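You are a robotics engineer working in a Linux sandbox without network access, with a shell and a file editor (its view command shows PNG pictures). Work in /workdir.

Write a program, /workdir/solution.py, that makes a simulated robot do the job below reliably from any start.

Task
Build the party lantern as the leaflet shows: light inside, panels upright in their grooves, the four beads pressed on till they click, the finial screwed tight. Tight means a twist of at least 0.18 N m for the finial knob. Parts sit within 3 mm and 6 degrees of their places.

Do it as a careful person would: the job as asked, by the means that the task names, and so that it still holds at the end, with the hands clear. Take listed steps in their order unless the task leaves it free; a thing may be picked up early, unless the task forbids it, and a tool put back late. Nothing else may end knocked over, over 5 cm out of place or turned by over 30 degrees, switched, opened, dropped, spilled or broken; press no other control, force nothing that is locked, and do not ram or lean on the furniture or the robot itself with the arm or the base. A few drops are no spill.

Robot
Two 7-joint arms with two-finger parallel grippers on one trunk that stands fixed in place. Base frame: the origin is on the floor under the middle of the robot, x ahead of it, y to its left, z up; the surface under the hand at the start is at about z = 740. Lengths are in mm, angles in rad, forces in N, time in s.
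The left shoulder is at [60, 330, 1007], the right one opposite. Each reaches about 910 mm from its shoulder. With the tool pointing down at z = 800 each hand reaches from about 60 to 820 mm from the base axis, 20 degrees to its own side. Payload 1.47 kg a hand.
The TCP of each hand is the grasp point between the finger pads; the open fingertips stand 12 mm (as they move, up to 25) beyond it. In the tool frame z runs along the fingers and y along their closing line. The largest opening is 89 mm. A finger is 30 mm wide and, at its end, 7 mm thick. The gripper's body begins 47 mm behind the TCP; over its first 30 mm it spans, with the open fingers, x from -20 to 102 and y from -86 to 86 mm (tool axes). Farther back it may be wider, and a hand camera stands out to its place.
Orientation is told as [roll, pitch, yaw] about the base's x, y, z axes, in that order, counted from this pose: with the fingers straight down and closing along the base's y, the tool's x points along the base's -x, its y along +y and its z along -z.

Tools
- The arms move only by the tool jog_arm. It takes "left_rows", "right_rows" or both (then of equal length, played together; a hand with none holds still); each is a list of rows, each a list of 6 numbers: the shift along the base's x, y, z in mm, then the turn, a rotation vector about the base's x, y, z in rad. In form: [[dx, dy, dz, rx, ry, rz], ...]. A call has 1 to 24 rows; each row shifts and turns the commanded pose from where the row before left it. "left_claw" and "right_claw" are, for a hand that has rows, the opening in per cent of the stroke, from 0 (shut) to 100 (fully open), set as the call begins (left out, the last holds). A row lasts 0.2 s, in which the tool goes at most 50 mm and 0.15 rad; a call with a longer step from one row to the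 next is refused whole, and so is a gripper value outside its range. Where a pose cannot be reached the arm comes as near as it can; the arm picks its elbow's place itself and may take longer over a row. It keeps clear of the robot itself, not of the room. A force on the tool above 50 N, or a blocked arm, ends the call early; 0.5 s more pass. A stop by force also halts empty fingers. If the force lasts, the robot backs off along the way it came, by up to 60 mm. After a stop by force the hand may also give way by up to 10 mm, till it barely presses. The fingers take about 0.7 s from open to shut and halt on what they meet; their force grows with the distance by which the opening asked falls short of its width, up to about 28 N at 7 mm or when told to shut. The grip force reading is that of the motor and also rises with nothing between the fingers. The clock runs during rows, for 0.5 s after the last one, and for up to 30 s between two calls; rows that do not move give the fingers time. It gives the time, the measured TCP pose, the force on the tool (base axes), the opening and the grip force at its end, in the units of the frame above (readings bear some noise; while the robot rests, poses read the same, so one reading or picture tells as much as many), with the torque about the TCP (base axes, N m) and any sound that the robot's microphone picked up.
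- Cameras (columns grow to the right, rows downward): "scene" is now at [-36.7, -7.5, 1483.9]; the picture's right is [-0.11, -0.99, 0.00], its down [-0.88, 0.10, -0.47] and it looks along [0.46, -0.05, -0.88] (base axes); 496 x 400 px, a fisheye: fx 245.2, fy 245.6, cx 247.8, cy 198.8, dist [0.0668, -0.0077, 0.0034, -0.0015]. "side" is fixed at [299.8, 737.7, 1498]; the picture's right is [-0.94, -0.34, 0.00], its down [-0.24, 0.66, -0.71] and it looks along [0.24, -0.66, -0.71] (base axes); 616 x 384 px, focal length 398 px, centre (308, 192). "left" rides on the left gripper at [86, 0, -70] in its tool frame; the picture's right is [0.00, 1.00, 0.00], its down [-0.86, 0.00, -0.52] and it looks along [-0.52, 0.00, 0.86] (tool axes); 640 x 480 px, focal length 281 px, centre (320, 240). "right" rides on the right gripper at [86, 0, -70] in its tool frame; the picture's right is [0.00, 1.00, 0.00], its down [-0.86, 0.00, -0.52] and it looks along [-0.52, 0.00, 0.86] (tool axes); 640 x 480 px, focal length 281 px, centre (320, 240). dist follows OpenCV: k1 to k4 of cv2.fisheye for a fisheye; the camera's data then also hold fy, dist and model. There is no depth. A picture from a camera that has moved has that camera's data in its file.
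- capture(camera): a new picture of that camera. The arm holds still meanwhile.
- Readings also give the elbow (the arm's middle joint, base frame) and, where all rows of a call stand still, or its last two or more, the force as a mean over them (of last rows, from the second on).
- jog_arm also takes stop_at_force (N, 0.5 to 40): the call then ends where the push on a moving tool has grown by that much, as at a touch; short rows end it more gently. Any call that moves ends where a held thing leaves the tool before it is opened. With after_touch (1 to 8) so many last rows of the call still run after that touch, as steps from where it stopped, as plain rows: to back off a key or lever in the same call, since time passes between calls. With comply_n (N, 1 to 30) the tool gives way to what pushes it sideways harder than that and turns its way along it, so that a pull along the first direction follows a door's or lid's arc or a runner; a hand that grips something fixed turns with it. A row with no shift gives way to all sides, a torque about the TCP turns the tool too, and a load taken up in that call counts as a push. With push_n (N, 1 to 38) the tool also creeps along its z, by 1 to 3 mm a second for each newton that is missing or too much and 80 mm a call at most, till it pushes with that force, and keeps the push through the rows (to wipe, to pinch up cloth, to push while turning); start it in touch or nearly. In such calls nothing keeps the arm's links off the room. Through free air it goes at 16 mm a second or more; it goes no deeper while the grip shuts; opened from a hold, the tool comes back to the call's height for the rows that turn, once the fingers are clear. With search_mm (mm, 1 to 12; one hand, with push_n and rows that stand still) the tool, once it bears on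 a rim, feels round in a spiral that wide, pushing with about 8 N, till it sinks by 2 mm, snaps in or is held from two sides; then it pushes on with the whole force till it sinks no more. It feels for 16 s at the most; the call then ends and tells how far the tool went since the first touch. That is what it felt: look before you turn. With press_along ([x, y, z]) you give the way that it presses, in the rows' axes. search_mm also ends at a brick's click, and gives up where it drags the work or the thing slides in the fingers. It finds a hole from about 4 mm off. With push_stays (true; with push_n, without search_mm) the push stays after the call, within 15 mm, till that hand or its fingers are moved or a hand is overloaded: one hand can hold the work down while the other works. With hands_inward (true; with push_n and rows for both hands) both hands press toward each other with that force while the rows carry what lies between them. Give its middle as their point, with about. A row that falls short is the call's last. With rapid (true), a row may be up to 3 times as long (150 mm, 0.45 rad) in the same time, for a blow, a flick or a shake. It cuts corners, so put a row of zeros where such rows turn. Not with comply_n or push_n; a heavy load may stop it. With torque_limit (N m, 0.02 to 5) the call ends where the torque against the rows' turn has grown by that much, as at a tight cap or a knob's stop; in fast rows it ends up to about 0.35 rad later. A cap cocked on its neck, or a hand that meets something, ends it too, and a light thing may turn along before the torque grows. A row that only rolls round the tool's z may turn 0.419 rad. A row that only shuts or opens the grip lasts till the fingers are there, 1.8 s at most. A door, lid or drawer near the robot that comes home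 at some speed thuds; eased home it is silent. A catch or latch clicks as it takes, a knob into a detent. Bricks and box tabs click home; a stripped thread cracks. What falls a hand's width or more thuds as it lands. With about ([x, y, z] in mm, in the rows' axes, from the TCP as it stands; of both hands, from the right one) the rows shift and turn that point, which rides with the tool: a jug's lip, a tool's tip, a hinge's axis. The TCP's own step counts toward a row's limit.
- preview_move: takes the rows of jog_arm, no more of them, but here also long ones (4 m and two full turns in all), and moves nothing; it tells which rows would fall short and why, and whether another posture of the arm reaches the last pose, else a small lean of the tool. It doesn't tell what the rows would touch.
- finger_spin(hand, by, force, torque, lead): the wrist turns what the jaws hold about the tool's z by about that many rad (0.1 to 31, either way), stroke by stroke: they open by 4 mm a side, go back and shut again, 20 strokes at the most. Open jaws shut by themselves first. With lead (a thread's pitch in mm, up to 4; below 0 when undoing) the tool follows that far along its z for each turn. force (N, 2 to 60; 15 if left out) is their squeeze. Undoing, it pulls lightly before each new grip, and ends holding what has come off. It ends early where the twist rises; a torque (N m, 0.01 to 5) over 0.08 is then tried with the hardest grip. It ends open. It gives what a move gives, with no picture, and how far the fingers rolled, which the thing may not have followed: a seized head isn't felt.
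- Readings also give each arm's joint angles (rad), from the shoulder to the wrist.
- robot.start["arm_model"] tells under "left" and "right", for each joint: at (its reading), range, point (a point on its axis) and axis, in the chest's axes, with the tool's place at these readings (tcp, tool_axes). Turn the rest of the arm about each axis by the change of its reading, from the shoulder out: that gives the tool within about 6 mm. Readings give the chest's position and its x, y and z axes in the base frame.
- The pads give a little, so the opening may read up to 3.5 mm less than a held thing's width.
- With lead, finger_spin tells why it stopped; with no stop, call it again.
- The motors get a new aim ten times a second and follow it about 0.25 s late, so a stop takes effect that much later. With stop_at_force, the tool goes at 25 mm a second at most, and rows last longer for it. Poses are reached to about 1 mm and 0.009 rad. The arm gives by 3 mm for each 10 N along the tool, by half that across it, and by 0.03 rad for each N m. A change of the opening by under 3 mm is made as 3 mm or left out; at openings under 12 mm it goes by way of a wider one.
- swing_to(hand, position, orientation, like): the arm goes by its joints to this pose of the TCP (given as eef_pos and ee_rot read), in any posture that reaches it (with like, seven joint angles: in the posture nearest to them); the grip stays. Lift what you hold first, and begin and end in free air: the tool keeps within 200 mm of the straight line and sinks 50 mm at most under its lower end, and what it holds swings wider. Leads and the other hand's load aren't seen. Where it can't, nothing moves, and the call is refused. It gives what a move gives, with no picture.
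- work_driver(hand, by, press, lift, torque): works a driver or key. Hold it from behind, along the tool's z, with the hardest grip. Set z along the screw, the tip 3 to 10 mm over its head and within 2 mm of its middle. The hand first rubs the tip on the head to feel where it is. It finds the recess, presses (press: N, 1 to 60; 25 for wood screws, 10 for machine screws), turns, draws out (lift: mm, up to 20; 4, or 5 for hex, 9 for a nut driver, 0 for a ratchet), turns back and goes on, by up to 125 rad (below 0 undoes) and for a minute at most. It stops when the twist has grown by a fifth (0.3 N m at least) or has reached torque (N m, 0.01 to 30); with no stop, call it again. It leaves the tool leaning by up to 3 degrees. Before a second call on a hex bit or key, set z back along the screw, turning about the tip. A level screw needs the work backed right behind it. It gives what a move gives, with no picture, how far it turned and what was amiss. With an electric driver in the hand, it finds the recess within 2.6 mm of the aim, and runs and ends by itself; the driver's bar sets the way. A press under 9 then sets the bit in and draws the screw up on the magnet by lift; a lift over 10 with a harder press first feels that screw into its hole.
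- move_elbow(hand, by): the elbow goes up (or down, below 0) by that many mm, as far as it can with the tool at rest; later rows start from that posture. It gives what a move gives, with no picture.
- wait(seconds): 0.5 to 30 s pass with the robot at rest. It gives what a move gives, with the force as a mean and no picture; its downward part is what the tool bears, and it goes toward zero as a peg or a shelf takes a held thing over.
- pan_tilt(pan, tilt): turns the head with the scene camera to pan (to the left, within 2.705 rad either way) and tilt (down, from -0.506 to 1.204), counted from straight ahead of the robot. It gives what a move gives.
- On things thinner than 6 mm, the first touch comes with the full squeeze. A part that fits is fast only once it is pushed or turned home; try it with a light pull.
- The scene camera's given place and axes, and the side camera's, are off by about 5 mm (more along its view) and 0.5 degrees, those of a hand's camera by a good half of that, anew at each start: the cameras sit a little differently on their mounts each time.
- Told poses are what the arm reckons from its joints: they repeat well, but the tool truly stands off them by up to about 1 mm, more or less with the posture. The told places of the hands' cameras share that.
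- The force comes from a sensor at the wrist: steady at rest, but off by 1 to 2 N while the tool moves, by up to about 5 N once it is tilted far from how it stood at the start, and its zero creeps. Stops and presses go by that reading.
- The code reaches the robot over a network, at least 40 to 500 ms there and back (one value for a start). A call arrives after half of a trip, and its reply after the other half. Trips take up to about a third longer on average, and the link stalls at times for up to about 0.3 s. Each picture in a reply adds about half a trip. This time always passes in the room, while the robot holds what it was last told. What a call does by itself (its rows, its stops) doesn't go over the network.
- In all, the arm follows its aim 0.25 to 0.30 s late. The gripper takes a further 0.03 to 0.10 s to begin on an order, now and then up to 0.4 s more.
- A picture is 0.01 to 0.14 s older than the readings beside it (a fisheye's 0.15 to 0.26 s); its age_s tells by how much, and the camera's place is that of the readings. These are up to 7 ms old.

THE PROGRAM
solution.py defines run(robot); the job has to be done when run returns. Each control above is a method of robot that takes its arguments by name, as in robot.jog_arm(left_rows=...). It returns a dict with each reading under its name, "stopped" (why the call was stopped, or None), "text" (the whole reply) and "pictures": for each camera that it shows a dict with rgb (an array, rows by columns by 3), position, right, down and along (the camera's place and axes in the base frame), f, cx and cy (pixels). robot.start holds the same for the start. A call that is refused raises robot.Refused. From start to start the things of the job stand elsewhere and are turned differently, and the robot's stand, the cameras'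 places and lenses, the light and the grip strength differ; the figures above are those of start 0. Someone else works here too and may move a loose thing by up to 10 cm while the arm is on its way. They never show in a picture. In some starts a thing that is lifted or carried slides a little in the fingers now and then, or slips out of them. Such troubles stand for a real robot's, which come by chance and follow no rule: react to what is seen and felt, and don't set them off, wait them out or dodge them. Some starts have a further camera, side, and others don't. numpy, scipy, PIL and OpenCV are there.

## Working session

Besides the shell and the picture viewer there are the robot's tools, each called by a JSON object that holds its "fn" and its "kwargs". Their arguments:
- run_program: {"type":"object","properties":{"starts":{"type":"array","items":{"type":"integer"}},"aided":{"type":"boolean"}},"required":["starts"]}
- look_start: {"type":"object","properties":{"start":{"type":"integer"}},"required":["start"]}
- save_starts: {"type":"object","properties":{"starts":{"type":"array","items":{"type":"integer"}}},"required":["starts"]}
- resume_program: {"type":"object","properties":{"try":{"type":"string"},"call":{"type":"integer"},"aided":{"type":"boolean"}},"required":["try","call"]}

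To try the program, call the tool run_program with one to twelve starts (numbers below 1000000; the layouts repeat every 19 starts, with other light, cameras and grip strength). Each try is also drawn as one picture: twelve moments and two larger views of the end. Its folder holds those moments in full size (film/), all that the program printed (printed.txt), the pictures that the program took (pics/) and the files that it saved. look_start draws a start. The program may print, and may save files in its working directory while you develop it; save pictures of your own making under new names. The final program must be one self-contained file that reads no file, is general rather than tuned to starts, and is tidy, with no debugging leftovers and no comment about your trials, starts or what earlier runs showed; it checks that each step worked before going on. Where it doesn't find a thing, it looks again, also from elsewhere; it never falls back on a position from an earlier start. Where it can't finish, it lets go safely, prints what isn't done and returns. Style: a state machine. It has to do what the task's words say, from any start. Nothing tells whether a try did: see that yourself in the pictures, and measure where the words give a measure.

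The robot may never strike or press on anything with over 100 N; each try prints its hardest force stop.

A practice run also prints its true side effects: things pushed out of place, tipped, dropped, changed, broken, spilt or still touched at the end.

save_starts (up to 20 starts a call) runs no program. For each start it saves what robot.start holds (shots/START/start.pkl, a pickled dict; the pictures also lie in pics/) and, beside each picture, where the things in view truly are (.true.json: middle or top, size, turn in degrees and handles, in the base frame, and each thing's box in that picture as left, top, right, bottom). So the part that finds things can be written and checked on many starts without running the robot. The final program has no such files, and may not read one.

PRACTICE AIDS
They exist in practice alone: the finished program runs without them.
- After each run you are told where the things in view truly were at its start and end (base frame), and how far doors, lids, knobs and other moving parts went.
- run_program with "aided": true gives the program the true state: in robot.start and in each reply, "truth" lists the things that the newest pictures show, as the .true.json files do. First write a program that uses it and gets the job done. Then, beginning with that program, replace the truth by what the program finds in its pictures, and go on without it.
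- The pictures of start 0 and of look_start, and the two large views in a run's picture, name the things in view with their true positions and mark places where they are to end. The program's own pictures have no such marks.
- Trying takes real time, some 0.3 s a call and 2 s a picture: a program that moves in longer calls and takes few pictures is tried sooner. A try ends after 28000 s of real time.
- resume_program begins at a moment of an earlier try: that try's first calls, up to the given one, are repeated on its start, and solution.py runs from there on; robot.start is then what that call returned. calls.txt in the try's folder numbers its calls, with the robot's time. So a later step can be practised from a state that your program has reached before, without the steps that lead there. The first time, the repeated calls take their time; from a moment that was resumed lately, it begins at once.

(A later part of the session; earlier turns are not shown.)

```bash
cd /workdir; cat src/g_plan.py
```

```text
# ------------------------------------------------------------------ planning

GAP = 14.0          # how much wider than a part the fingers open
HOVER = 8.0         # a part is lined up this far above the lantern's top

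# tool is the tool's pose in the held part's frame.  The fingers may come in along their
# length, from back away, and may move the part by squaring as they close.
Hold = namedtuple("Hold", "cost lean tool back squaring", defaults=[0.0, np.eye(4)])
End = namedtuple("End", "cost part lift")           # a part's pose, left or reached by a straight lift
Plan = namedtuple("Plan", "arm seen hold pick put seats")       # seen: the part's pose when it was planned


@functools.lru_cache(maxsize=None)
def holds_of(kind):
    """The ways to hold a kind of part; the first has the tool on the part's axis."""
    grip, holds = GRIPS[kind], []
    fingers, rest = hand_shapes(round(grip.width + 3))
    bites = [grip.bite, 5] + [2.5] * (kind in KNOBS)
    for lean in np.radians([0, 10, 20, 30] + [45, 60, 70, 80, 90] * (len(kind.rests) > 1) + [100, 112] * (kind in KNOBS)):
        pads = [(edge, bite) for edge in (0, 4, 8, -7)[:4 if lean < 0.2 else 3] for bite in bites]
        if not lean:
            pads = [(edge, grip.bite) for edge in ((0,) if kind.period else (0, -8, 8))]
        for side in (1, -1) if lean else (1,):
            axes = turn(Y * side * lean) @ DOWN
            for touch in np.array(grip.touches, float):
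                for edge, bite in pads:
                    across = edge * side * (-1 if lean > 1.6 else 1)
                    tool = pose(touch + axes @ (across, 0, bite - tip_reach(grip.width)), axes)
                    cost = (0.05 * abs(edge) + 0.1 * (grip.bite - bite) + 4 * (bite < 5)
                            + np.abs(touch - grip.touches[0]) @ (0.02, 0, 0.25))
                    if (clearance(fingers, tool, kind.shape, np.eye(4), 2) > 0.7
                            and clearance(rest, tool, kind.shape, np.eye(4), 5) > 3):
                        holds.append(Hold(cost, lean, tool))
    return holds


@functools.lru_cache(maxsize=None)
def pinches():
    """The ways to take a fallen panel by an edge or a corner, from a slant if need be."""
    width, holds = GRIPS[PANEL].width, []
    fingers, reach = hand_shapes(round(width + GAP))[0], tip_reach(width)
    places = [(share, lean, 0) for share in (0, 0.35, -0.35, 0.65, -0.65, 0.85, -0.85) for lean in (0, 0.45, -0.45)]
    places += [(1, lean, 4) for lean in (0.35, 0.79, 1.22)]
    skews = [(1, 0, GAP / 2)] + list(itertools.product((1, -1), (0.2, 0.4, 0.6, 0.78, 0.95), (1.5, 3.5, 6)))
    for stand, (share, lean, extra), bite in itertools.product(ON_EDGE, places, (17, 11, 7.5, 5)):
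        corner = apply(stand, PANEL.shape.corners).max(0)
        edge = inverse(stand) @ pose(corner * (share, 0, 1), turn(Y * lean) @ DOWN)
        depth = pose(Z * (bite + extra - reach))
        for way, skew, play in skews:       # play: between the panel's edge and the finger under it
            coming = edge @ pose(Y * way * width / 2, turn(X * -way * skew)) @ pose(Y * way * (play - (width + GAP) / 2))
            room = clearance(fingers, coming @ depth, PANEL.shape, np.eye(4), 5)
            if room > 1.2:
                cost = 0.3 * (17 - bite) + 3 * (bite < 6) + 3 * skew + abs(lean) + abs(share) + 2 * ramp(room, 5, 1)
                holds.append(Hold(cost, lean, edge @ depth, 32.0, coming @ inverse(edge)))
    return holds


class Planner:
    """Chooses an arm and a hold for a part, and ways through the air."""

    def __init__(self, scene, arms):
        self.scene, self.arms, self.working = scene, arms, None

    def hand_over_to(self, arm):
        """Makes this the working arm, once the other one is out of the way."""
        for other in self.arms:
            if other is not arm:
                self.park(other)
        if arm.wound and not arm.load:
            self.park(arm)
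        self.working = arm

    def park(self, arm):
        if apart(arm.tool, arm.parking()) > 20 or arm.wound:
            self.working = arm
            if arm.follow(self.route(arm, arm.parking(), arm.opening)):
                raise Trouble(f"the {arm.side} arm was stopped: {arm.stopped}")
            arm.swing_to_parking()

    def obstacles(self, without=None):
        return Obstacles(self.scene.bodies(without))

    def crowding(self, arm, tool, back, width, obstacles):
        """How cramped the hand is on its way down to this pose and up again; infinite if it has no room."""
        (fingers, rest), shut = hand_shapes(round(width + GAP)), hand_shapes(round(width))[0]
        if (self.scene.headroom(shut, tool, 1.5) < 0.6
                or self.scene.headroom(fingers, tool, 1.5) < 0.6 or self.scene.headroom(rest, tool, 3) < 6):
            return math.inf
        way = [raised(tool, height) @ pose(-Z * away) for away in {0, back / 2, back} for height in (0, 15, 35, 70)]
        near = obstacles.room([(fingers, at) for at in way] + [(shut, tool)] * (back > 0), 7)
        if near < 0.6:
            return math.inf
        far = obstacles.room([(rest, at) for at in way] + [(FOREARM, arm.forearm(tool))], 15)
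        return math.inf if far < 2.5 else float(3 * ramp(near, 7, 0) + 3 * ramp(far, 15, 3) + 4 * (far < 4))

    @staticmethod
    def ranked(arm, hold, ends):
        """The ends that the arm reaches with this hold, the easiest first, as (cost, end)."""
        costs = [(end.cost + arm.strain(end.part @ hold.tool), end) for end in ends
                 if arm.span(raised(end.part, end.lift) @ hold.tool) <= arm.SPAN]
        return sorted((item for item in costs if item[0] < math.inf), key=lambda item: item[0])

    def easiest(self, arm, hold, back, ranked, width, obstacles, banned):
        best = (math.inf, None)
        for cost, end in ranked:
            tool = end.part @ hold.tool
            if cost >= best[0]:
                break
            if not any(other is arm and np.less(gap_between(tool, at), (40, 0.2)).all() for other, at in banned):
                cost += self.crowding(arm, tool, back, width, obstacles)
                best = min(best, (cost, end), key=lambda item: item[0])
        return best

    @staticmethod
    def takings(thing, loosely):
        """The poses that the thing can be taken in, each with a cost; the fingers square a lying knob."""
        skews = [0.0]
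        if thing.kind in KNOBS and tilt_of(thing.pose) > 1:
            skews += [0.2, -0.2, 0.4, -0.4] + [0.8, -0.8, 1.2, -1.2, QUARTER] * (loosely and thing.kind is BEAD)
        return [(8 * abs(skew), upright(thing.middle, skew) @ shifted(twin, -thing.middle))
                for twin in thing.kind.twins(thing.pose) for skew in skews]

    def transfer(self, thing, holds, puts, seats):
        """The easiest plan that takes the thing to one of puts(hold), or None."""
        shape, obstacles, queue, banned = thing.kind.shape, self.obstacles(thing), [], list(thing.failed)
        top, width = apply(thing.pose, shape.corners)[:, 2].max(), GRIPS[thing.kind].width
        fingers, takings = hand_shapes(round(width + GAP))[0], self.takings(thing, not seats)
        for hold in holds:
            picks = []
            for cost, twin in takings:
                part, slant = twin @ hold.squaring, 0.0 if hold.back else abs(twin[2, 1])
                tool = part @ hold.tool
                if tool[2, 2] < -0.4 and slant < 0.6 and fingers.bottom(tool) > TABLE - 1:
                    lift = max(45.0, top + 20 - fingers.bottom(tool), MAT + 30 - shape.bottom(part))
                    picks.append(End(cost + 20 * slant ** 2, part, lift))
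            for arm in self.arms:
                ends = [self.ranked(arm, hold, picks)]
                ends.append(self.ranked(arm, hold, puts(hold)) if ends[0] else [])
                if all(ends):
                    own = hold._replace(cost=hold.cost + 0.5 * (arm is not self.working))
                    queue.append((own.cost + ends[0][0][0] + ends[1][0][0], len(queue), arm, own, ends, None))
        heapq.heapify(queue)
        while queue and len(banned) < 20:
            cost, order, arm, hold, ends, plan = heapq.heappop(queue)
            if plan is None:
                pick = self.easiest(arm, hold, hold.back, ends[0], width, obstacles, banned)
                put = self.easiest(arm, hold, 0.0, ends[1], width, obstacles, banned) if pick[1] else pick
                if put[1]:
                    plan = Plan(arm, thing.pose, hold, pick[1], put[1], seats)
                    heapq.heappush(queue, (hold.cost + pick[0] + put[0], order, arm, hold, ends, plan))
                continue
            self.hand_over_to(arm)
            beyond = self.beyond_reach(plan)
            note("plan", thing.kind.name, arm.side, cost, "lean", math.degrees(hold.lean), hold.cost, plan.pick.part @ hold.tool, plan.put.part @ hold.tool, "ok" if beyond is None else "no")  #dev
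            if beyond is None:
                return plan
            banned.append((arm, beyond))
            queue = [item[:5] + (None,) for item in queue] + [(cost, order, arm, hold, ends, None)]
            heapq.heapify(queue)
        return None

    @staticmethod
    def beyond_reach(plan):
        """Asks the robot; gives the first of the plan's two tool poses that it can't reach."""
        arm, way = plan.arm, []
        at, twist = arm.aim, arm.twist
        for end, back in ((plan.pick, plan.hold.back), (plan.put, 0.0)):
            tool = end.part @ plan.hold.tool
            hover, away = raised(tool, end.lift), pose(-Z * back)
            level = max(at[2, 3], hover[2, 3])
            sweep = arm.sweep(raised(at, level - at[2, 3]), raised(hover @ away, level - hover[2, 3]), twist, 6)
            way += [*map(arm.within_reach, sweep), hover @ away, tool @ away, tool, hover]
            if not arm.can_follow(way):
                return tool
            at, twist = hover, arm.twist_of(hover)
        return None

    def free_spots(self, thing, most=5):
        """Roomy places on the mat, well apart from each other, each with a cost for being near the table's edge."""
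        scene, obstacles = self.scene, self.obstacles(thing)
        spots = grid(apply(scene.mat, (*MAT_MIDDLE, 0)), 400, 25.0)
        room = -scene.beyond_mat(spots) + 10
        for low, high in zip(obstacles.lows, obstacles.highs):
            outside = np.maximum(low - spots, spots - high)[:, :2].clip(0)
            room = np.minimum(room, np.linalg.norm(outside, axis=1))
        costs = 2 * ramp(apply(inverse(scene.mat), spots)[:, 0], MAT_MIDDLE[0], MAT_MIDDLE[0] - MAT_HALF[0])
        worth = np.minimum(room, 90) - 0.03 * np.linalg.norm(spots - thing.middle, axis=1) - 15 * costs
        chosen = []
        for index in np.argsort(-worth):
            if (len(chosen) < most and room[index] > thing.kind.shape.high[0] + 20
                    and all(np.linalg.norm(spots[index] - spot) > 70 for _, spot in chosen)):
                chosen.append((costs[index], spots[index]))
        return chosen

    def set_downs(self, kind, hold, spots, poses):
        """Ends that leave the part on one of the spots, turned as one of the poses; both come with costs."""
        fingers, ends = hand_shapes(round(GRIPS[kind].width))[0], []
        for cost, at in poses:
            foot = kind.shape.bottom(at)
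            drop = max(0.0, foot + 1.5 - fingers.bottom(at @ hold.tool))
            if drop < 5 and (at @ hold.tool)[2, 2] < -0.4:
                ends += [End(cost + risk + 0.3 * drop, upright(spot + Z * (drop - foot), yaw) @ at, 40.0)
                         for risk, spot in spots for yaw in np.arange(0, FULL, FULL / 12)]
        return ends

    def to_lantern(self, thing, place):
        kind, scene = thing.kind, self.scene
        if any(clearance(kind.shape, scene.base @ place, other.kind.shape, other.pose, 1) < 0
               for other in scene.loose if other is not thing):
            return None
        lift = scene.lantern.high[2] + HOVER - place[2, 3]
        ends = [End(0.0, twin, lift) for twin in kind.twins(scene.base @ place)]
        holds = [hold for hold in holds_of(kind) if hold.lean < (0.8 if kind is POST else 0.55)]
        return self.transfer(thing, holds[:1] if kind is FINIAL else holds, lambda hold: ends, True)

    def to_its_foot(self, thing):
        """Stands the part on a free spot; a squat one rights itself from a slant."""
        kind, spots = thing.kind, self.free_spots(thing)
        slants = (0.0,) if kind.period else (0.0, 0.17, -0.17, 0.32, -0.32, 0.47, -0.47)
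        poses = [(5 * abs(slant), pose(axes=turn(Y * slant))) for slant in slants]
        return self.transfer(thing, holds_of(kind), lambda hold: self.set_downs(kind, hold, spots, poses), False)

    def to_a_better_place(self, thing):
        """Lays the part on a free spot as it lies now, but turned another way."""
        kind, spots = thing.kind, self.free_spots(thing)
        poses = [(0.0, pose(axes=turn(Y * side * QUARTER))) for side in (1, -1)]
        return self.transfer(thing, holds_of(kind), lambda hold: self.set_downs(kind, hold, spots, poses), False)

    def to_a_rack(self, thing):
        """Stands a fallen panel in a free rack, a corner first; one that stands on a wrong edge is turned."""
        scene, ends = self.scene, []
        others = Obstacles([(other.kind.shape, other.pose) for other in scene.loose if other is not thing]
                           + [(scene.lantern, scene.base)])
        stands = abs(thing.pose[2, 1]) < 0.12 and any(apart(pose(thing.middle), rack) < 25 for rack in scene.racks())
        for rack, stand, slant, yaw in itertools.product(scene.racks(), ON_EDGE, (0.08, -0.08), (0, HALF)):
            part = rack @ upright(Z * 4, yaw) @ pose(axes=turn(Y * slant)) @ stand
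            if not (stands and tilt_of(part) > tilt_of(thing.pose) - 0.5) and others.room([(PANEL.shape, part)], 4) > 3:
                ends.append(End(2 * tilt_of(stand), part, RACK_TOP + 12))
        return self.transfer(thing, pinches(), lambda hold: [end for end in ends if end.part[2] @ hold.tool[:, 2] < -0.5],
                             False)

    def plan(self, thing, place):
        """A plan that takes the thing to its place in the lantern or, failing that, makes it easier to take."""
        if thing.kind is PANEL:
            return tilt_of(thing.pose) < 0.15 and self.to_lantern(thing, place) or self.to_a_rack(thing)
        return self.to_lantern(thing, place) or self.to_its_foot(thing) or self.to_a_better_place(thing)

    def overreach(self, shift=0.0):
        """How far the lantern's top is beyond easy reach, after this shift."""
        top = raised(shifted(self.scene.base, shift) @ STEPS[-1].place, 2 * HOVER) @ holds_of(FINIAL)[0].tool
        return min(arm.span(top) for arm in self.arms) - Arm.SPAN + 10

    def lantern_shift(self, thing=None):
        """A short shift of the lantern on the mat that brings it into reach, or clear of the thing."""
        scene, others = self.scene, Obstacles(self.scene.bodies(thing)[1:])

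        def cost(shift):
            at = shifted(scene.base, shift)
            gain = clearance(BASE.shape, at, thing.kind.shape, thing.pose, 46) if thing else 0.0
            amiss = [self.overreach(shift) + 14 * (not thing), scene.beyond_mat(apply(at, square(62, 0))).max(),
                     5 - others.room([(BASE.shape, at)], 5)]
            return np.linalg.norm(shift) - 2 * gain + 10 * np.maximum(amiss, 0).sum()

        lengths = (0, 25, 35, 45) if thing else range(15, 150, 10)
        return min((length * heading(k * FULL / 16) for length in lengths for k in range(16)), key=cost)

    def handle(self, shift):
        """An arm, a tool pose and a width to draw the lantern by: on its frame or, before that is on, a rod."""
        base = self.scene.base
        frames = [twin for kind, place in self.scene.built if kind is FRAME for twin in kind.twins(base @ place)]
        tools = [frame @ holds_of(FRAME)[0].tool @ upright((0, 0, 0), roll) for frame in frames for roll in (0, HALF)]
        tools = tools or [base @ pose((*rod, ROD_TOP - 19 + tip_reach(5)), turn(Z * k * QUARTER) @ DOWN)
                          for rod in RODS for k in range(4)]
        arm, tool = min(itertools.product(self.arms, tools),
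                        key=lambda way: way[0].strain(raised(way[1], 45)) - 0.1 * way[1][:3, 3] @ unit(shift))
        return arm, tool, GRIPS[FRAME].width if frames else 5.0

    def tips_at(self, point):
        """An arm and a pose with its shut fingertips at the point, as upright as the reach allows."""
        options = []
        for arm in self.arms:
            outward = unit((point - arm.shoulder) * (1, 1, 0))
            for lean in (np.cross(outward, Z) * angle for angle in np.radians([0, 5, 10, 15, 20, 30])):
                tool = arm.posed(point + turn(lean) @ Z * tip_reach(0), np.clip(arm.twist, -2, 2), lean)
                options.append((arm.strain(tool) + 25 * np.linalg.norm(lean) + (arm is not self.working), arm, tool))
        return min(options, key=lambda option: option[0])[1:]

    def route(self, arm, goal, opening):
        """A way up, across and down to the goal; a long one passes higher than the lantern's top."""
        other = next(other for other in self.arms if other is not arm)
        obstacles = Obstacles(self.scene.bodies() + [(PALM, other.tool), (FOREARM, other.forearm(other.tool))])
        carried = [*arm.load, *((shape, np.eye(4)) for shape in hand_shapes(round(opening)))]
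        start = arm.aim
        floor = MAT + (self.scene.lantern.high[2] if apart(start, goal) > 130 else 15)
        wanted = 18 if apart(start, goal) > 20 or gap_between(start, goal)[1] > 0.3 else 4

        def room(tool):
            bodies = [(shape, tool @ at) for shape, at in carried]
            above = min(shape.bottom(at) for shape, at in bodies) - floor
            return above if above < wanted else obstacles.room(bodies + [(FOREARM, arm.forearm(tool))], 20)

        for level in np.arange(max(start[2, 3], goal[2, 3]), 1250, 20):
            first, last = (raised(at, level - at[2, 3]) for at in (start, goal))
            across = [arm.within_reach(at) for at in [first, *arm.sweep(first, last, arm.twist)]]
            if all(room(at) >= wanted for at in across[::-1]):
                rises, sinks = (int(level - at[2, 3] > 3) for at in (start, goal))
                return across[:1] * (2 * rises) + across[1:] + across[-1:] * sinks + [goal]
        raise Trouble(f"the {arm.side} arm has no free way")

    def view(self, arm, point, height, twist):
        """A pose from which the arm's camera sees the point well, at least this high above it."""
        tool = arm.posed(point + Z * height, twist)
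        obstacles, hand = self.obstacles(), hand_shapes(round(STROKE))
        for extra in range(0, 300, 15):
            at = arm.within_reach(shifted(tool, Z * extra + tool[:3, 0] * (0.45 * (height + extra) - 55)))
            if obstacles.room([(shape, at) for shape in hand], 25) >= 25:
                break
        return at
```

```bash
cd /workdir; cat src/e_arm.py; cat src/z_dev.py
```

```text
# ------------------------------------------------------------------ the arms

class Trouble(Exception):
    """Something did not go as planned."""


def camera_of(shot):
    left, _, right = np.linalg.svd(np.c_[shot["right"], shot["down"], shot["along"]])
    return pose(shot["position"], left @ right)


def lean_of(tool):
    """The turn that takes straight down to the tool's z."""
    return rotation_onto(-Z, tool[:3, 2])


class Arm:
    """One arm with its gripper and camera.  tool is the measured pose and aim the commanded one."""

    WRIST, OFFSET, UPPER, LOWER = 247.0, 76.0, 298.0, 351.0     # lengths of its links
    FOLDED, SPAN = 145.0, 644.0                                 # from the shoulder to the forearm's end
    EASY = (0.05, -0.72, -0.44, 2.23, -0.28, 1.58)              # its joints when parked, but for the last
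    PACE, SPIN = 45.0, 0.14                                     # the longest row
    GRAIN = np.array([0.55] * 3 + [0.006] * 3)                  # how nearly a pose can be reached

    def __init__(self, robot, side):
        self.robot, self.side, self.sign = robot, side, 1 if side == "left" else -1
        self.shoulder = np.array([60.0, 330.0 * self.sign, 1007.0])
        self.load, self.clicked = [], False     # load: the held shape, with its pose in the tool's frame
        self.mount = MOUNT
        told = camera_of(robot.start["pictures"][side]) @ inverse(MOUNT)
        self.offset = told[:3, 3] - robot.start[f"{side}_eef_pos"]      # from the readings to the camera's places
        self.read(robot.start)
        self.aim = self.tool

    def read(self, reply):
        axes = Rotation.from_euler("xyz", reply[f"{self.side}_ee_rot"]).as_matrix() @ DOWN
        self.tool = pose(reply[f"{self.side}_eef_pos"] + self.offset, axes)
        self.opening = float(reply[f"{self.side}_opening"])
        self.force = np.array(reply[f"{self.side}_wrist_force"], float)
        self.torque = np.array(reply[f"{self.side}_ft_torque"], float)
        first, *_, last = self.sign * np.array(reply[f"{self.side}_joint angles"])
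        self.twist = last + wrap(self.twist_of(self.tool) - last)
        self.wound = abs(first + self.bearing(self.tool)) > 1.6     # the shoulder creeps round from move to move
        self.stopped, self.text = reply.get("stopped"), reply.get("text", "")
        self.listen(reply)

    def listen(self, reply):
        self.clicked |= any(sound in str(reply.get("heard")) for sound in ("snap", "click"))

    def picture(self, shot):
        return Picture(shot, camera_of(shot) @ inverse(MOUNT), self.mount, self.opening)

    def look(self):
        reply = self.robot.capture(camera=self.side)
        picture = self.picture(reply["pictures"][self.side])
        self.listen(reply)
        self.offset = self.offset + 0.2 * np.clip(picture.tool[:3, 3] - self.tool[:3, 3], -0.5, 0.5)
        self.tool = picture.tool
        return picture

    # ---- what the arm can reach

    def pivot(self, tool):
        """Where the forearm ends, counted from the shoulder."""
        axis = tool[:3, 2]
        wrist = tool[:3, 3] - self.WRIST * axis - self.shoulder
        return wrist - self.OFFSET * unit(wrist - (wrist @ axis) * axis)

    def span(self, tool):
        return float(np.linalg.norm(self.pivot(tool)))

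    def forearm(self, tool):
        """The forearm's pose, with the elbow up."""
        pivot = self.pivot(tool)
        span = np.linalg.norm(pivot)
        bend = math.acos(np.clip((span ** 2 + self.LOWER ** 2 - self.UPPER ** 2) / (2 * span * self.LOWER), -1, 1))
        along = turn(unit(np.cross(-pivot, Z)) * bend) @ -pivot
        return pose(self.shoulder + pivot, turn(rotation_onto(Z, along)))

    def bearing(self, tool):
        x, y, _ = tool[:3, 3] - self.WRIST * tool[:3, 2] - self.shoulder
        return math.atan2(y, x)

    def twist_of(self, tool):
        """The roll of the wrist, 0 with the camera away from the shoulder; it ends short of a half turn."""
        return wrap(yaw_of(tool[:3, :3] @ DOWN) - self.bearing(tool) - HALF)

    def posed(self, position, twist, lean=np.zeros(3)):
        yaw = twist + HALF + self.bearing(pose(position, turn(lean) @ DOWN))
        return pose(position, turn(lean) @ turn(Z * yaw) @ DOWN)

    def parking(self):
        """A pose out of the way."""
        return self.posed(np.array([300.0, 500.0 * self.sign, 1090.0]), np.clip(self.twist, -2, 2))

    def within_reach(self, tool):
        """The pose, drawn in toward the shoulder as far as need be."""
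        for _ in range(100):
            if self.span(tool) <= self.SPAN:
                break
            tool = shifted(tool, -4 * heading(self.bearing(tool)))
        return tool

    def strain(self, tool):
        """How awkward a pose is; infinite if it is out of reach."""
        span, twist = self.span(tool), self.twist_of(tool)
        if not self.FOLDED < span <= self.SPAN:
            return math.inf
        return float(2 * ramp(span, 590, self.SPAN) ** 2 + 2 * ramp(span, 220, 100) + 4 * ramp(abs(twist), 2.0, 3.0)
                     + 0.15 * abs(twist - self.twist) + 3 * np.linalg.norm(lean_of(tool))
                     + 8 * ramp(-self.sign * tool[1, 3], 80, 480))

    def sweep(self, start, goal, twist, count=None):
        """Poses from start, where the wrist has this twist, to goal, without rolling through its stop."""
        first = np.r_[start[:3, 3], twist + wrap(self.twist_of(start) - twist), lean_of(start)]
        change = np.r_[goal[:3, 3], self.twist_of(goal), lean_of(goal)] - first
        if count is None:
            roll = change[3] + wrap(self.bearing(goal) - self.bearing(start))
            angle = np.linalg.norm(np.r_[roll, change[4:]])
            count = math.ceil(max(np.linalg.norm(change[:3]) / self.PACE, angle / self.SPIN, 0.9) * 1.1)
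        return [self.posed(v[:3], v[3], v[4:]) for v in first + np.arange(1, count + 1)[:, None] / count * change]

    def can_follow(self, way):
        rows = [step_between(a, b).tolist() for a, b in zip([self.aim, *way], way)]
        return "fall short" not in self.robot.preview_move(**{f"{self.side}_rows": rows})["text"]

    # ---- moving

    def jog(self, rows, opening=None, **options):
        if opening is not None:
            options[f"{self.side}_claw"] = min(100.0, 100.0 * opening / STROKE)
        self.read(self.robot.jog_arm(**{f"{self.side}_rows": [list(map(float, row)) for row in rows]}, **options))
        for row in rows:
            self.aim = nudged(self.aim, row)
        off = step_between(self.aim, self.tool)
        self.aim = nudged(self.aim, off * (np.abs(off) > 3 * self.GRAIN))
        if self.stopped or "push_n" in options:
            self.aim = self.tool

    def follow(self, way, opening=None, **options):
        """Takes the tool through the poses; a repeated pose is a pause.  Gives whether it was stopped."""
        rows = []
        for a, b in zip([self.aim, *way], way):
            step = step_between(a, b)
            count = math.ceil(max(np.linalg.norm(step[:3]) / 49, np.linalg.norm(step[3:]) / 0.148, 0.9))
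            rows += [step / count] * count
        for first in range(0, len(rows), 24):
            self.jog(rows[first:first + 24], opening, **options)
            if self.stopped:
                return True
        return False

    def move(self, way, opening=None):
        """Follows a way through free air and makes sure of its last pose."""
        for part in (way, way[-1:]):
            if self.follow(part, opening):
                raise Trouble(f"the {self.side} arm was stopped: {self.stopped}")
            distance, angle = gap_between(self.tool, way[-1])
            if distance < 2.5 and angle < 0.02:
                return
        if distance > 6 or angle > 0.06:
            raise Trouble(f"the {self.side} arm fell short of its pose")

    def swing_to_parking(self):
        """Goes to the parking pose by the joints, which undoes what they have crept."""
        goal = self.parking()
        self.read(self.robot.swing_to(hand=self.side, position=goal[:3, 3].tolist(),
                                      orientation=[0.0, 0.0, float(yaw_of(goal[:3, :3] @ DOWN))],
                                      like=[*self.EASY, float(self.sign * self.twist_of(goal) + 0.33)]))
        self.aim = self.tool

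    def rise(self, opening=None):
        """Lifts the hand off the work."""
        goal = self.within_reach(raised(self.aim, 55))
        self.follow([raised(self.aim, 15), goal], opening)
        if gap_between(self.tool, goal)[0] > 4:         # a push leaves the aim deeper than the tool
            self.follow([goal])

    def settle(self, held, goal, slack):
        """Trims the tool's pose till the held part is at the goal."""
        for _ in range(4):
            error = step_between(self.tool @ held, goal)
            error *= np.abs(error) > self.GRAIN * (1, 1, 3, 1, 1, 1) * slack
            if not error.any():
                return
            self.follow([nudged(self.aim @ held, error) @ inverse(held)])

    def lower(self, depth, force, careful=()):
        """Goes straight down till it touches, slowly at the end and around the careful depths."""
        depths, done = [], 0.0
        while done < depth:
            ahead = min(d - done for d in (*careful, depth) if d + 4 > done)
            done = min(depth, done + np.clip(ahead - 6, 2, 40))
            depths.append(done)
        return self.follow([raised(self.aim, -d) for d in depths], stop_at_force=force)

    def creep(self, depth, force):
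        """Goes straight down till it touches, so slowly that it hardly presses harder than that."""
        return self.follow([raised(self.aim, -d) for d in np.arange(1, max(depth, 1) + 1)], stop_at_force=force)

    def press(self, force, seconds, **options):
        """Pushes straight down with this force."""
        self.jog(np.zeros((round(seconds / 0.2), 6)), push_n=force, press_along=[0, 0, -1], **options)

    def set_fingers(self, opening):
        self.jog(np.zeros((1, 6)), opening)

    def spin(self, angle, **options):
        self.read(self.robot.finger_spin(hand=self.side, by=angle, **options))
        self.aim = self.tool


# ---- development only
import pickle as _pk, time as _tm, io as _io, os as _os, base64 as _b64, traceback as _tb
_LOG = open('log.txt', 'w', buffering=1)
_KINDS = {k.name: k for k in (BASE, LIGHT, POST, PANEL, FRAME, BEAD, LARGE_ROOF, SMALL_ROOF, FINIAL, STORE, LEAFLET)}
_SHAPES = {'s:' + n: k.shape for n, k in _KINDS.items()}
_SHAPES.update({'h:' + k.name: s for k, s in HOLDERS.items()})
def _fmt(a):
    if isinstance(a, np.ndarray) and a.shape == (4, 4):
        ax = a[:3, :3] @ DOWN if a[2, 2] < -0.3 else a[:3, :3]
        return '(%.1f,%.1f,%.1f y%.1f t%.1f)' % (*a[:3, 3], math.degrees(yaw_of(ax)), math.degrees(tilt_of(ax)))
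    if isinstance(a, np.ndarray): return '[' + ' '.join('%.3g' % v if abs(v) < 1 else '%.1f' % v for v in a.round(3)) + ']'
    if isinstance(a, (float, np.floating)): return '%.2f' % a
    return str(a)
def note(*a): print('    ', *map(_fmt, a), file=_LOG)
class _P(_pk.Pickler):
    def persistent_id(s, o):
        if isinstance(o, Kind): return 'k:' + o.name
        if isinstance(o, _Robot): return 'robot'
        if isinstance(o, Shape):
            for n, x in _SHAPES.items():
                if x is o: return n
            return 'lantern'
        if isinstance(o, Picture): return 'none'
        if isinstance(o, type) and globals().get(o.__name__) is o and o is not Counter: return 'c:' + o.__name__
class _U(_pk.Unpickler):
    def persistent_load(s, i): return globals()[i[2:]] if i[:2] == 'c:' else _KINDS[i[2:]] if i[:2] == 'k:' else s.robot if i == 'robot' else _SHAPES.get(i)
_STATES = {}
def mark(b):
    r = b.robot
    print('==', b.state, 'call', r.n, 'clock %.0f' % r.clock, 'real %.0f' % (_tm.time() - r.t0), 'cpu %.0f' % _tm.process_time(), b.todo[0].kind.name if b.todo else '', len(b.todo), 'tries', b.tries, file=_LOG)
    f = _io.BytesIO(); _P(f).dump(b); _STATES[(r.n, b.state)] = f.getvalue(); _pk.dump(_STATES, open('states.pkl', 'wb'))
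    if STOP(b): raise SystemExit
class _Robot:
    def __init__(s, r, n=0): s.r, s.start, s.Refused, s.n, s.clock, s.t0, s.keys, s.seen = r, r.start, r.Refused, n, 0, _tm.time(), set(r.start), {}
    def __getattr__(s, name):
        def call(**k):
            s.n += 1
            args = {a: (_fmt(np.sum(v, 0)) + 'x%d' % len(v) if a.endswith('rows') else _fmt(v)) for a, v in k.items()}
            line = '%d %s %s' % (s.n, name, ' '.join('%s=%s' % kv for kv in args.items()))
            try: r = getattr(s.r, name)(**k)
            except Exception as e:
                print(line, 'REFUSED', e, file=_LOG); raise
            h = 'left' if 'left_rows' in k or k.get('hand') == 'left' else 'right'
            if name == 'preview_move': line += ' -> ' + r['text'][:300].replace('\n', ' ')
            elif h + '_eef_pos' in r:
                s.clock = r['clock']
                line += ' -> t%.1f %s %s F%s T%s o%.1f j7 %s' % (s.clock, _fmt(np.array(r[h + '_eef_pos'])), _fmt(np.array(r[h + '_ee_rot'])), _fmt(np.array(r[h + '_wrist_force'])), _fmt(np.array(r[h + '_ft_torque'])), r[h + '_opening'], ','.join('%.2f' % v for v in r[h + '_joint angles']))
                if r.get('stopped'): line += ' STOP ' + r['stopped'][:70]
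                extra = [l for l in r['text'].split('\n') if l.strip() and not l.startswith(('clock', 'left_', 'right_', 'chest', 'head pan', 'stopped'))]
                if extra: line += ' TEXT ' + ' / '.join(extra)[:500]
                new = {a: r[a] for a in r if a not in s.keys and a not in ('stopped', 'truth', 'text', 'pictures')}
                if new: line += ' KEYS ' + str(new)[:300]
            print(line, file=_LOG)
            if name == 'capture' and r.get('truth'):
                T = r['truth']; T = T.get('things', T) if isinstance(T, dict) else T
                rows = ['%s %s y%.1f t%.1f' % (t['name'], t.get('centre'), t.get('yaw', 0), t.get('tilt', 0)) for t in T]
                fresh = [x for x in rows if x not in s.seen]; s.seen.update(dict.fromkeys(rows))
                if fresh: print('     TRUTH', ' | '.join(fresh), file=_LOG)
            return r
        return call
def run(robot):
    if RESUME:
        options = []
        for n, data in RESUME:
            r = _Robot(robot, n); u = _U(_io.BytesIO(_b64.b64decode(data))); u.robot = r; b = u.load()
            options.append((sum(np.linalg.norm(a.tool[:3, 3] - robot.start[a.side + '_eef_pos']) for a in b.arms), b))
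        b = min(options, key=lambda o: o[0])[1]
        built, b.scene.built, b.scene.lantern = b.scene.built, [], BASE.shape
        for st in built: b.scene.add_to_lantern(st)
        PATCH(b)
    else: b = Builder(_Robot(robot))
    try: b.run()
    except SystemExit: print('stopped for development')
    except Exception:
        _tb.print_exc(file=_LOG); print(_tb.format_exc()[-700:])
```

```bash
cd /workdir; cat src/d_picture.py
```

```text
# ------------------------------------------------------------------ pictures

def tones_of(rgb):
    """How well each colour fits each of TONES, from 0 to 1, along a new first axis."""
    red, green, blue = (rgb[..., k] + 6.0 for k in range(3))
    a, b = np.log(red / green), np.log(green / blue)
    pale = ramp(a + b, 0.56, 0.4) * ramp(a, -0.15, -0.05)
    return np.stack([
        ramp(a, 0.6, 0.9) * ramp(a - b, 0.2, 0.5),
        ramp(a, 0.0, -0.3),
        np.maximum(ramp(b, 0.62, 0.92) * ramp(a, 0.85, 0.62), ramp(green, 252, 260) * ramp(b, 0.22, 0.42)),
        ramp(a - b, 0.04, 0.2) * ramp(a, 1.0, 0.75) * ramp(a, 0.15, 0.28) * ramp(green, 150, 120),
        pale * ramp(green, 85, 125),
        pale * ramp(green, 40, 60) * ramp(green, 235, 210),
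        ramp(red, 125, 85) * ramp(np.abs(a) + np.abs(b), 0.6, 0.35),
        np.ones_like(a)])       # a gleaming face mirrors any colour


class Picture:
    """A hand camera's picture with the tool's pose and the fingers' opening at that moment."""

    def __init__(self, shot, tool, mount, opening):
        self.rgb = np.asarray(shot["rgb"], np.float32)
        self.focal = float(shot["f"])
        self.centre = np.array([shot["cx"], shot["cy"]], float) - 0.5
        self.size = np.array(self.rgb.shape[1::-1])
        self.tool, self.mount, self.opening = tool, mount, opening
        self._tones = None

    @property
    def camera(self):
        return self.tool @ self.mount

    @property
    def tones(self):
        """The maps of TONES, each widened by a pixel."""
        if self._tones is None:
            maps = tones_of(cv2.GaussianBlur(self.rgb, (0, 0), 0.9))
            self._tones = np.array([cv2.dilate(m, np.ones((3, 3))) for m in maps], np.float16)
        return self._tones

    def pixels(self, local):
        """The pixels of points given in the camera's frame."""
        return self.centre + self.focal * local[..., :2] / np.maximum(local[..., 2:], 1.0)

    def shows(self, pixels, margin=3):
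        return ((pixels >= margin) & (pixels <= self.size - 1 - margin)).all(-1)

    def burnt_out(self, pixels):
        columns, rows = np.clip(pixels, 0, self.size - 1).round().astype(int).T
        return self.rgb[rows, columns, :2].min(1) > 248

    def hand(self):
        """The parts of the hand that are in the camera's view."""
        return [*hand_bodies(self.tool, self.opening)[:4], (CUFF, self.tool)]


def visible_edges(picture, shape, at, others):
    """The edge samples of the shape that the picture should show, with pixels and outward normals."""
    to_camera = inverse(picture.camera) @ at
    eye = inverse(to_camera)[:3, 3]
    edges = shape.edges
    view = eye - edges[:, :3]
    view /= np.linalg.norm(view, axis=1, keepdims=True)
    first, second = (view * edges[:, 6:9]).sum(1), (view * edges[:, 9:12]).sum(1)
    rim = edges[:, 13] > 0
    edges = edges[np.where(rim, first > 0.15, first * second < 0)]
    rim = edges[:, 13:] > 0
    local = apply(to_camera, edges[:, :3])
    pixels = picture.pixels(local)
    outward = np.where(rim, edges[:, 9:12], edges[:, 6:9] + edges[:, 9:12])
    tangents = picture.pixels(apply(to_camera, edges[:, :3] + 0.1 * edges[:, 3:6])) - pixels
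    lengths = np.linalg.norm(tangents, axis=1)
    normals = tangents[:, ::-1] * (1, -1) / (lengths[:, None] + 1e-9)
    side = picture.pixels(apply(to_camera, edges[:, :3] + 0.1 * outward)) - pixels
    normals *= np.sign((normals * side).sum(1))[:, None]
    good = picture.shows(pixels) & (local[:, 2] > 20) & (lengths * local[:, 2] > 0.02 * picture.focal)
    good &= ~(picture.burnt_out(pixels + 3 * normals) & picture.burnt_out(pixels - 3 * normals))
    lifted = edges[:, :3] + 0.3 * np.where(rim, edges[:, 6:9], outward)
    good[good] = ~shape.hides(eye, lifted[good])
    for other, there in others:
        if good.any():
            to_other = inverse(there) @ at
            good[good] = ~other.hides(apply(to_other, eye), apply(to_other, edges[good, :3]))
    chosen = np.flatnonzero(good)
    cells = np.round(pixels[chosen] / 2).astype(int) @ (1, 4096)
    chosen = chosen[np.unique(cells, return_index=True)[1]]
    return edges[chosen], pixels[chosen], normals[chosen]


def edge_profiles(picture, edges, pixels, normals, reach):
    """Steps along each edge's normal, with the colour's slope there and how clear an edge it is (0 to 1)."""
    steps = np.arange(-reach - 3, reach + 3.1, 0.5)
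    profile = 0
    for side in (-1.0, 0.0, 1.0):
        spots = (pixels[:, None] + steps[None, :, None] * normals[:, None]
                 + side * (normals[:, ::-1] * (1, -1))[:, None]).astype(np.float32)
        profile = profile + cv2.remap(picture.rgb, spots[..., 0], spots[..., 1], cv2.INTER_LINEAR,
                                      borderMode=cv2.BORDER_REPLICATE) / 3
    tone = tones_of(profile)[edges[:, 12].astype(int), np.arange(len(edges))]

    def mean(values, shifts):
        return sum(values[:, 5 + k:len(steps) - 5 + k] for k in shifts) / len(shifts)

    inside, outside = mean(tone, (-2, -3, -4, -5)), mean(tone, (2, 3, 4, 5))
    before, after = mean(profile, (-1, -2)), mean(profile, (1, 2))
    slope = np.linalg.norm((after - before) * (0.55, 0.75, 0.37), axis=2)
    contrast = np.linalg.norm(np.log((after + 12) / (before + 12)), axis=2)
    clear = (0.15 + 0.85 * inside) * contrast / (contrast + 0.25) * (0.55 + 0.45 * (inside - outside))
    peak = np.zeros_like(slope, bool)
    peak[:, 1:-1] = (slope[:, 1:-1] >= slope[:, :-2]) & (slope[:, 1:-1] > slope[:, 2:])
    return steps[5:-5], slope, clear * peak


def find_edges(picture, edges, pixels, normals, reach):
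    """Seeks each edge along its normal; gives how far off it lies and how clear it is."""
    places, slope, clear = edge_profiles(picture, edges, pixels, normals, reach)
    rows = np.arange(len(edges))
    best = (clear * np.exp(-0.5 * (places / reach) ** 2)).argmax(1).clip(1, len(places) - 2)
    left, top, right = (slope[rows, best + k] for k in (-1, 0, 1))
    fine = 0.25 * (left - right) / np.minimum(left - 2 * top + right, -1e-6)
    return places[best] + fine.clip(-0.25, 0.25), clear[rows, best]


def level_scores(picture, shape, at, others, poses):
    """For each of many poses near at, how well the edges that run across the picture show there."""
    edges, pixels, normals = visible_edges(picture, shape, at, others)
    level = np.flatnonzero(np.abs(normals[:, 1]) > 0.8)
    if len(level) < 4:
        return np.zeros(len(poses))
    edges, pixels, normals = (item[level[::len(level) // 30 + 1]] for item in (edges, pixels, normals))
    places, _, clear = edge_profiles(picture, edges, pixels, normals, 110)
    clear = cv2.dilate(np.float32(ramp(clear, 0.02, 0.2)), np.ones((1, 5)))
    views = inverse(picture.camera) @ poses
    local = np.einsum("nij,mj->nmi", views[:, :3, :3], edges[:, :3]) + views[:, None, :3, 3]
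    steps = 2 * (((picture.pixels(local) - pixels) * normals).sum(2) - places[0])
    return clear[np.arange(len(edges)), steps.round().astype(int).clip(0, len(places) - 1)].mean(1)


class Match:
    """The edges of one shape as they were found in one picture."""

    def __init__(self, picture, shape, at, others, reach):
        edges, pixels, self.normals = visible_edges(picture, shape, at, others)
        self.picture, self.points = picture, edges[:, :3]
        self.off, clear = np.zeros((2, 0))
        if len(edges):
            self.off, clear = find_edges(picture, edges, pixels, self.normals, reach)
        self.found = pixels + self.off[:, None] * self.normals
        self.weights = ramp(clear, 0.04, 0.3)

    def misses(self, to_camera):
        return ((self.picture.pixels(apply(to_camera, self.points)) - self.found) * self.normals).sum(1)


def solve(misses, weights, start, spread, scale, rounds=3):
    """Robust least squares for parameters that are expected within spread of zero."""
    values = np.array(start, float)
    probes = np.diag(np.minimum(spread, 1.0) * 1e-3)
    for _ in range(rounds):
        now = misses(values)
        slopes = np.array([(misses(values + p) - now) / p.sum() for p in probes]).T * spread
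        firm = weights / (1 + (now / scale) ** 2)
        normal = slopes.T @ (slopes * firm[:, None]) + np.eye(len(values))
        values = values - spread * np.linalg.solve(normal, slopes.T @ (firm * now) + values / spread)
    return values


def support_of(misses, weights):
    """The share of the edge samples that were found where they belong."""
    return float((ramp(np.abs(misses), 1.4, 0.5) * ramp(weights, 0, 0.3)).sum() / (len(misses) + 3))


class Fit:
    """A shape's pose fitted to pictures.

    spread tells how far each of its three shifts and three turns (in axes, about its
    middle) may be from the guess; others are the bodies that may hide it.
    """

    def __init__(self, shape, guess, pictures, spread, others=(), axes=np.eye(3), reaches=(8, 5, 3, 2)):
        spread = np.r_[spread, 0.2]         # the last: how much too large things look, in pixels
        values = np.zeros(7)
        start, back = guess @ pose(shape.middle), pose(-shape.middle)
        views = [inverse(picture.camera) for picture in pictures]

        def placed(v):
            return nudged(start, v, axes) @ back

        def misses(v):
            at = placed(v)
            return np.concatenate([m.misses(view @ at) for m, view in zip(matches, views)]) + v[6]

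        for reach in reaches:
            matches = [Match(p, shape, placed(values), [*others, *p.hand()], reach) for p in pictures]
            weights = np.concatenate([m.weights for m in matches])
            values = solve(misses, weights, values, spread, 0.3 * reach)
        self.pose, self.count = placed(values), len(weights)
        self.support = support_of(misses(values), weights)
        level = np.concatenate([np.abs(m.normals[:, 1]) > 0.6 for m in matches])
        self.level_support = support_of(misses(values)[level], 0.3 * weights[level])   # clear edges across the picture


def calibrate(pictures, base):
    """Fits the camera's mount to the open fingers and to views of the base from several sides.

    The pictures get the new mount.  Gives the base's pose and the least support of any picture.
    """
    told = pictures[0].mount
    spread = np.array([4, 4, 6, 0.008, 0.008, 0.008, 6, 6, 0.7, 0.001, 0.001, 0.05, 0.2])
    values = np.zeros(len(spread))
    sights = [(picture, BASE.shape, None) for picture in pictures]
    sights += [(picture, FINGER, at) for picture in pictures for at in finger_poses(picture.tool, picture.opening)]

    def adopt(v):
        for picture in pictures:
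            picture.mount = nudged(told, v, told[:3, :3])
        return [nudged(base, v[6:]) if at is None else at for _, _, at in sights]

    def misses(v):
        return [m.misses(inverse(m.picture.camera) @ at) + v[12] for m, at in zip(matches, adopt(v))]

    for used, reaches in ((sights[:len(pictures)], (18, 14, 10, 6, 4)), (sights, (9, 7, 5, 4, 3, 2, 2))):
        for reach in reaches:
            matches = [Match(picture, shape, at, [] if shape is FINGER else picture.hand(), reach)
                       for (picture, shape, _), at in zip(used, adopt(values))]
            weights = np.concatenate([m.weights for m in matches])
            values = solve(lambda v: np.concatenate(misses(v)), weights, values, spread, 0.3 * reach, 2)
    supports = [support_of(miss, m.weights) for miss, m in zip(misses(values), matches)]
    return nudged(base, values[6:]), min(supports[:len(pictures)] + [np.mean(supports[len(pictures):])])


def outlines(picture, to_camera, shape):
    """For each of the shape's solids: its outline in the picture, the depth beyond which it hides, and its tone."""
    solids = [(apply(to_camera, hull), np.max if np.ptp(hull[:, 2]) <= PLATE else np.mean, tone)
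              for hull, tone in zip(shape.hulls, shape.tones)]
    return [(cv2.convexHull(picture.pixels(local).round().astype(np.int32)), float(depth(local[:, 2])), tone)
            for local, depth, tone in solids if local[:, 2].min() > 5]


class Evidence:
    """What pictures say for a kind of thing at a place, leaving out what known bodies explain."""

    def __init__(self, pictures, bodies):
        self.views = [(p, inverse(p.camera), *self.cover(p, [*bodies, *p.hand()])) for p in pictures]

    @staticmethod
    def cover(picture, bodies):
        """For each pixel, the depth and the tone of the nearest known solid."""
        depth = np.full(picture.rgb.shape[:2], np.inf, np.float32)
        tones = np.full(picture.rgb.shape[:2], -1, np.int16)
        to_camera = inverse(picture.camera)
        solids = [solid for shape, at in bodies for solid in outlines(picture, to_camera @ at, shape)]
        for outline, distance, tone in sorted(solids, key=lambda solid: -solid[1]):
            for layer, value in ((depth, distance), (tones, TONES.index(tone))):
                cv2.fillConvexPoly(layer, outline, value)
                cv2.polylines(layer, [outline], True, value, 3)
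        return depth, tones

    def scores(self, signs, spots):
        """For each spot, how well the marks show around it (up to 1)."""
        tones, weights = signs[:, 3].astype(int), signs[:, 4]
        shown, seen = np.zeros((2, len(spots), len(signs)), np.float32)
        for picture, to_camera, depth, covering in self.views:
            local = apply(to_camera, spots)[:, None] + signs[:, :3] @ to_camera[:3, :3].T
            pixels = picture.pixels(local)
            valid = picture.shows(pixels) & (local[..., 2] > 30) & (local[..., 2] < 620)
            u, v = np.moveaxis((pixels * valid[..., None]).round().astype(int), -1, 0)
            valid &= (depth[v, u] > local[..., 2]) & (covering[v, u] != tones)
            shown += picture.tones[tones, v, u] * valid
            seen += valid
        own, foreign = np.maximum(weights, 0), np.minimum(weights, 0)
        return shown @ own / (seen @ own + 0.15 * own.sum()) + shown @ foreign / (seen @ (weights < 0) + 1)

    def score(self, kind, at):
        """How well the marks show in this pose, but for those that are above or below a part that lies."""
        signs = np.c_[kind.marks[:, :3] @ at[:3, :3].T, kind.marks[:, 3:]]
        if tilt_of(at) > 1:
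            signs = signs[(signs[:, 4] > 0) | (np.abs(kind.marks[:, :2] @ at[2, :2]) < 10)]
        return float(self.scores(signs, at[None, :3, 3])[0])

    def search(self, kind, spots, least=0.4, most=6):
        """Rough poses of the kind resting on some of the spots, the likeliest first."""
        found = []
        for rest, headings in kind.rests:
            signs = np.c_[apply(rest, kind.marks[:, :3]), kind.marks[:, 3:]]
            core = self.scores(signs[(signs[:, 4] > 0) & (np.hypot(*signs[:, :2].T) <= kind.core)], spots)
            likely = spots[np.argsort(-core)[:min(1500, int((core > 0.3).sum()))]]
            table = np.array([self.scores(np.c_[signs[:, :3] @ turn(Z * yaw).T, signs[:, 3:]], likely)
                              for yaw in headings])
            found += [(table[k, i], upright(likely[i], headings[k]) @ rest, likely[i])
                      for i, k in enumerate(table.argmax(0)) if table[k, i] > least]
        best = []
        for score, at, spot in sorted(found, key=lambda item: -item[0]):
            if len(best) < most and all(np.linalg.norm(spot - other) > 14 for _, other in best):
                best.append((at, spot))
        return [at for at, _ in best]


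def blossom_poses(picture):
    """Rough poses of the panels whose blossoms show in the picture; each may be tilted in two ways."""
    redness = np.log(cv2.GaussianBlur(picture.rgb, (0, 0), 1.0) + 12) @ (1, -1.5, 0.5)
    _, labels, stats, spots = cv2.connectedComponentsWithStats(np.uint8(redness > 0.2))
    small = [index for index in np.unique(labels[redness > 0.35]) if 10 < stats[index, 4] < 1500][:50]
    if len(small) < 5:
        return []
    areas, spots, model = stats[small, 4], spots[small], np.c_[BLOSSOMS, np.ones(len(BLOSSOMS))]
    triples, matches = np.array(list(itertools.permutations(range(len(spots)), 3))), []
    for three in ([0, 1, 2], [3, 5, 6], [4, 1, 6], [0, 3, 5]):
        maps = np.linalg.inv(model[three]) @ spots[triples]
        sizes = areas[triples] / (1e-9 - np.linalg.det(maps[:, :2]))[:, None]       # in square mm
        for mapping in maps[((sizes > 35) & (sizes < 150)).all(1)]:
            misses = np.linalg.norm((spots - mapping[2]) @ np.linalg.inv(mapping[:2]) - BLOSSOMS[:, None], axis=2)
            matches.append((ramp(misses.min(1), 7, 2).sum(), misses.argmin(1), misses.min(1) < 6))
    lens = np.array([[picture.focal, 0, picture.centre[0]], [0, picture.focal, picture.centre[1]], [0, 0, 1]])
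    poses, taken = [], set()
    for score, nearest, met in sorted(matches, key=lambda match: -match[0]):
        if score > 4.8 and taken.isdisjoint(nearest[met]):
            taken.update(nearest[met])
            _, turns, places, _ = cv2.solvePnPGeneric(np.insert(BLOSSOMS[met], 1, -2, axis=1), spots[nearest[met]],
                                                      lens, None, flags=cv2.SOLVEPNP_IPPE)
            poses += [picture.camera @ pose(place.ravel(), turn(vector)) for vector, place in zip(turns, places)]
    return [at for at in poses if np.isfinite(at).all()]


class Patches:
    """The patch of gold around a point in each picture, leaving out what known bodies explain."""

    def __init__(self, evidence, point):
        self.views, gold = [], TONES.index("gold")
        for picture, to_camera, depth, covering in evidence.views:
            local = apply(to_camera, point)
            centre, reach = picture.pixels(local), 44 * picture.focal / max(local[2], 30)
            if 30 < local[2] < 480 and picture.shows(centre, reach / 2):
                low = np.maximum(centre - reach, 0).astype(np.int32)
                crop = np.s_[low[1]:int(centre[1] + reach), low[0]:int(centre[0] + reach)]
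                free = (depth[crop] > local[2]) & (covering[crop] != gold)
                labels = cv2.connectedComponents(np.uint8((picture.tones[gold][crop] > 0.5) & free))[1]
                near = np.hypot(*(np.indices(free.shape).T - (centre - low)[::-1]).T) < reach / 5
                patch = np.isin(labels, labels[near & (labels > 0)])
                if patch.any():
                    self.views.append((picture, to_camera, low, free, patch))

    def compare(self, shape, at):
        """How alike the shape's outlines and the patches are (0 to 1), and the shift that centres it on them."""
        likeness, slopes, misses = [], [np.diag([0.05, 0.05, 0.3])], [np.zeros(3)]
        for picture, to_camera, low, free, patch in self.views:
            drawn = np.zeros(free.shape, np.uint8)
            for outline, _, _ in outlines(picture, to_camera @ at, shape):
                cv2.fillConvexPoly(drawn, outline - low, 1)
            drawn = (drawn > 0) & free
            likeness.append((drawn & patch).sum() / (drawn | patch).sum())
            if drawn.any():
                local = apply(to_camera @ at, shape.middle)
                miss = (np.argwhere(patch).mean(0) - np.argwhere(drawn).mean(0))[::-1] * local[2] / picture.focal
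                firm = likeness[-1] + 0.1
                slopes.append(firm * (to_camera[:2, :3] - np.outer(local[:2] / local[2], to_camera[2, :3])))
                misses.append(firm * miss)
        return np.mean(likeness or [0.0]), np.linalg.lstsq(np.vstack(slopes), np.concatenate(misses), rcond=None)[0]

    def centred(self, shape, at):
        for _ in range(2):
            at = shifted(at, self.compare(shape, at)[1])
        return at
```

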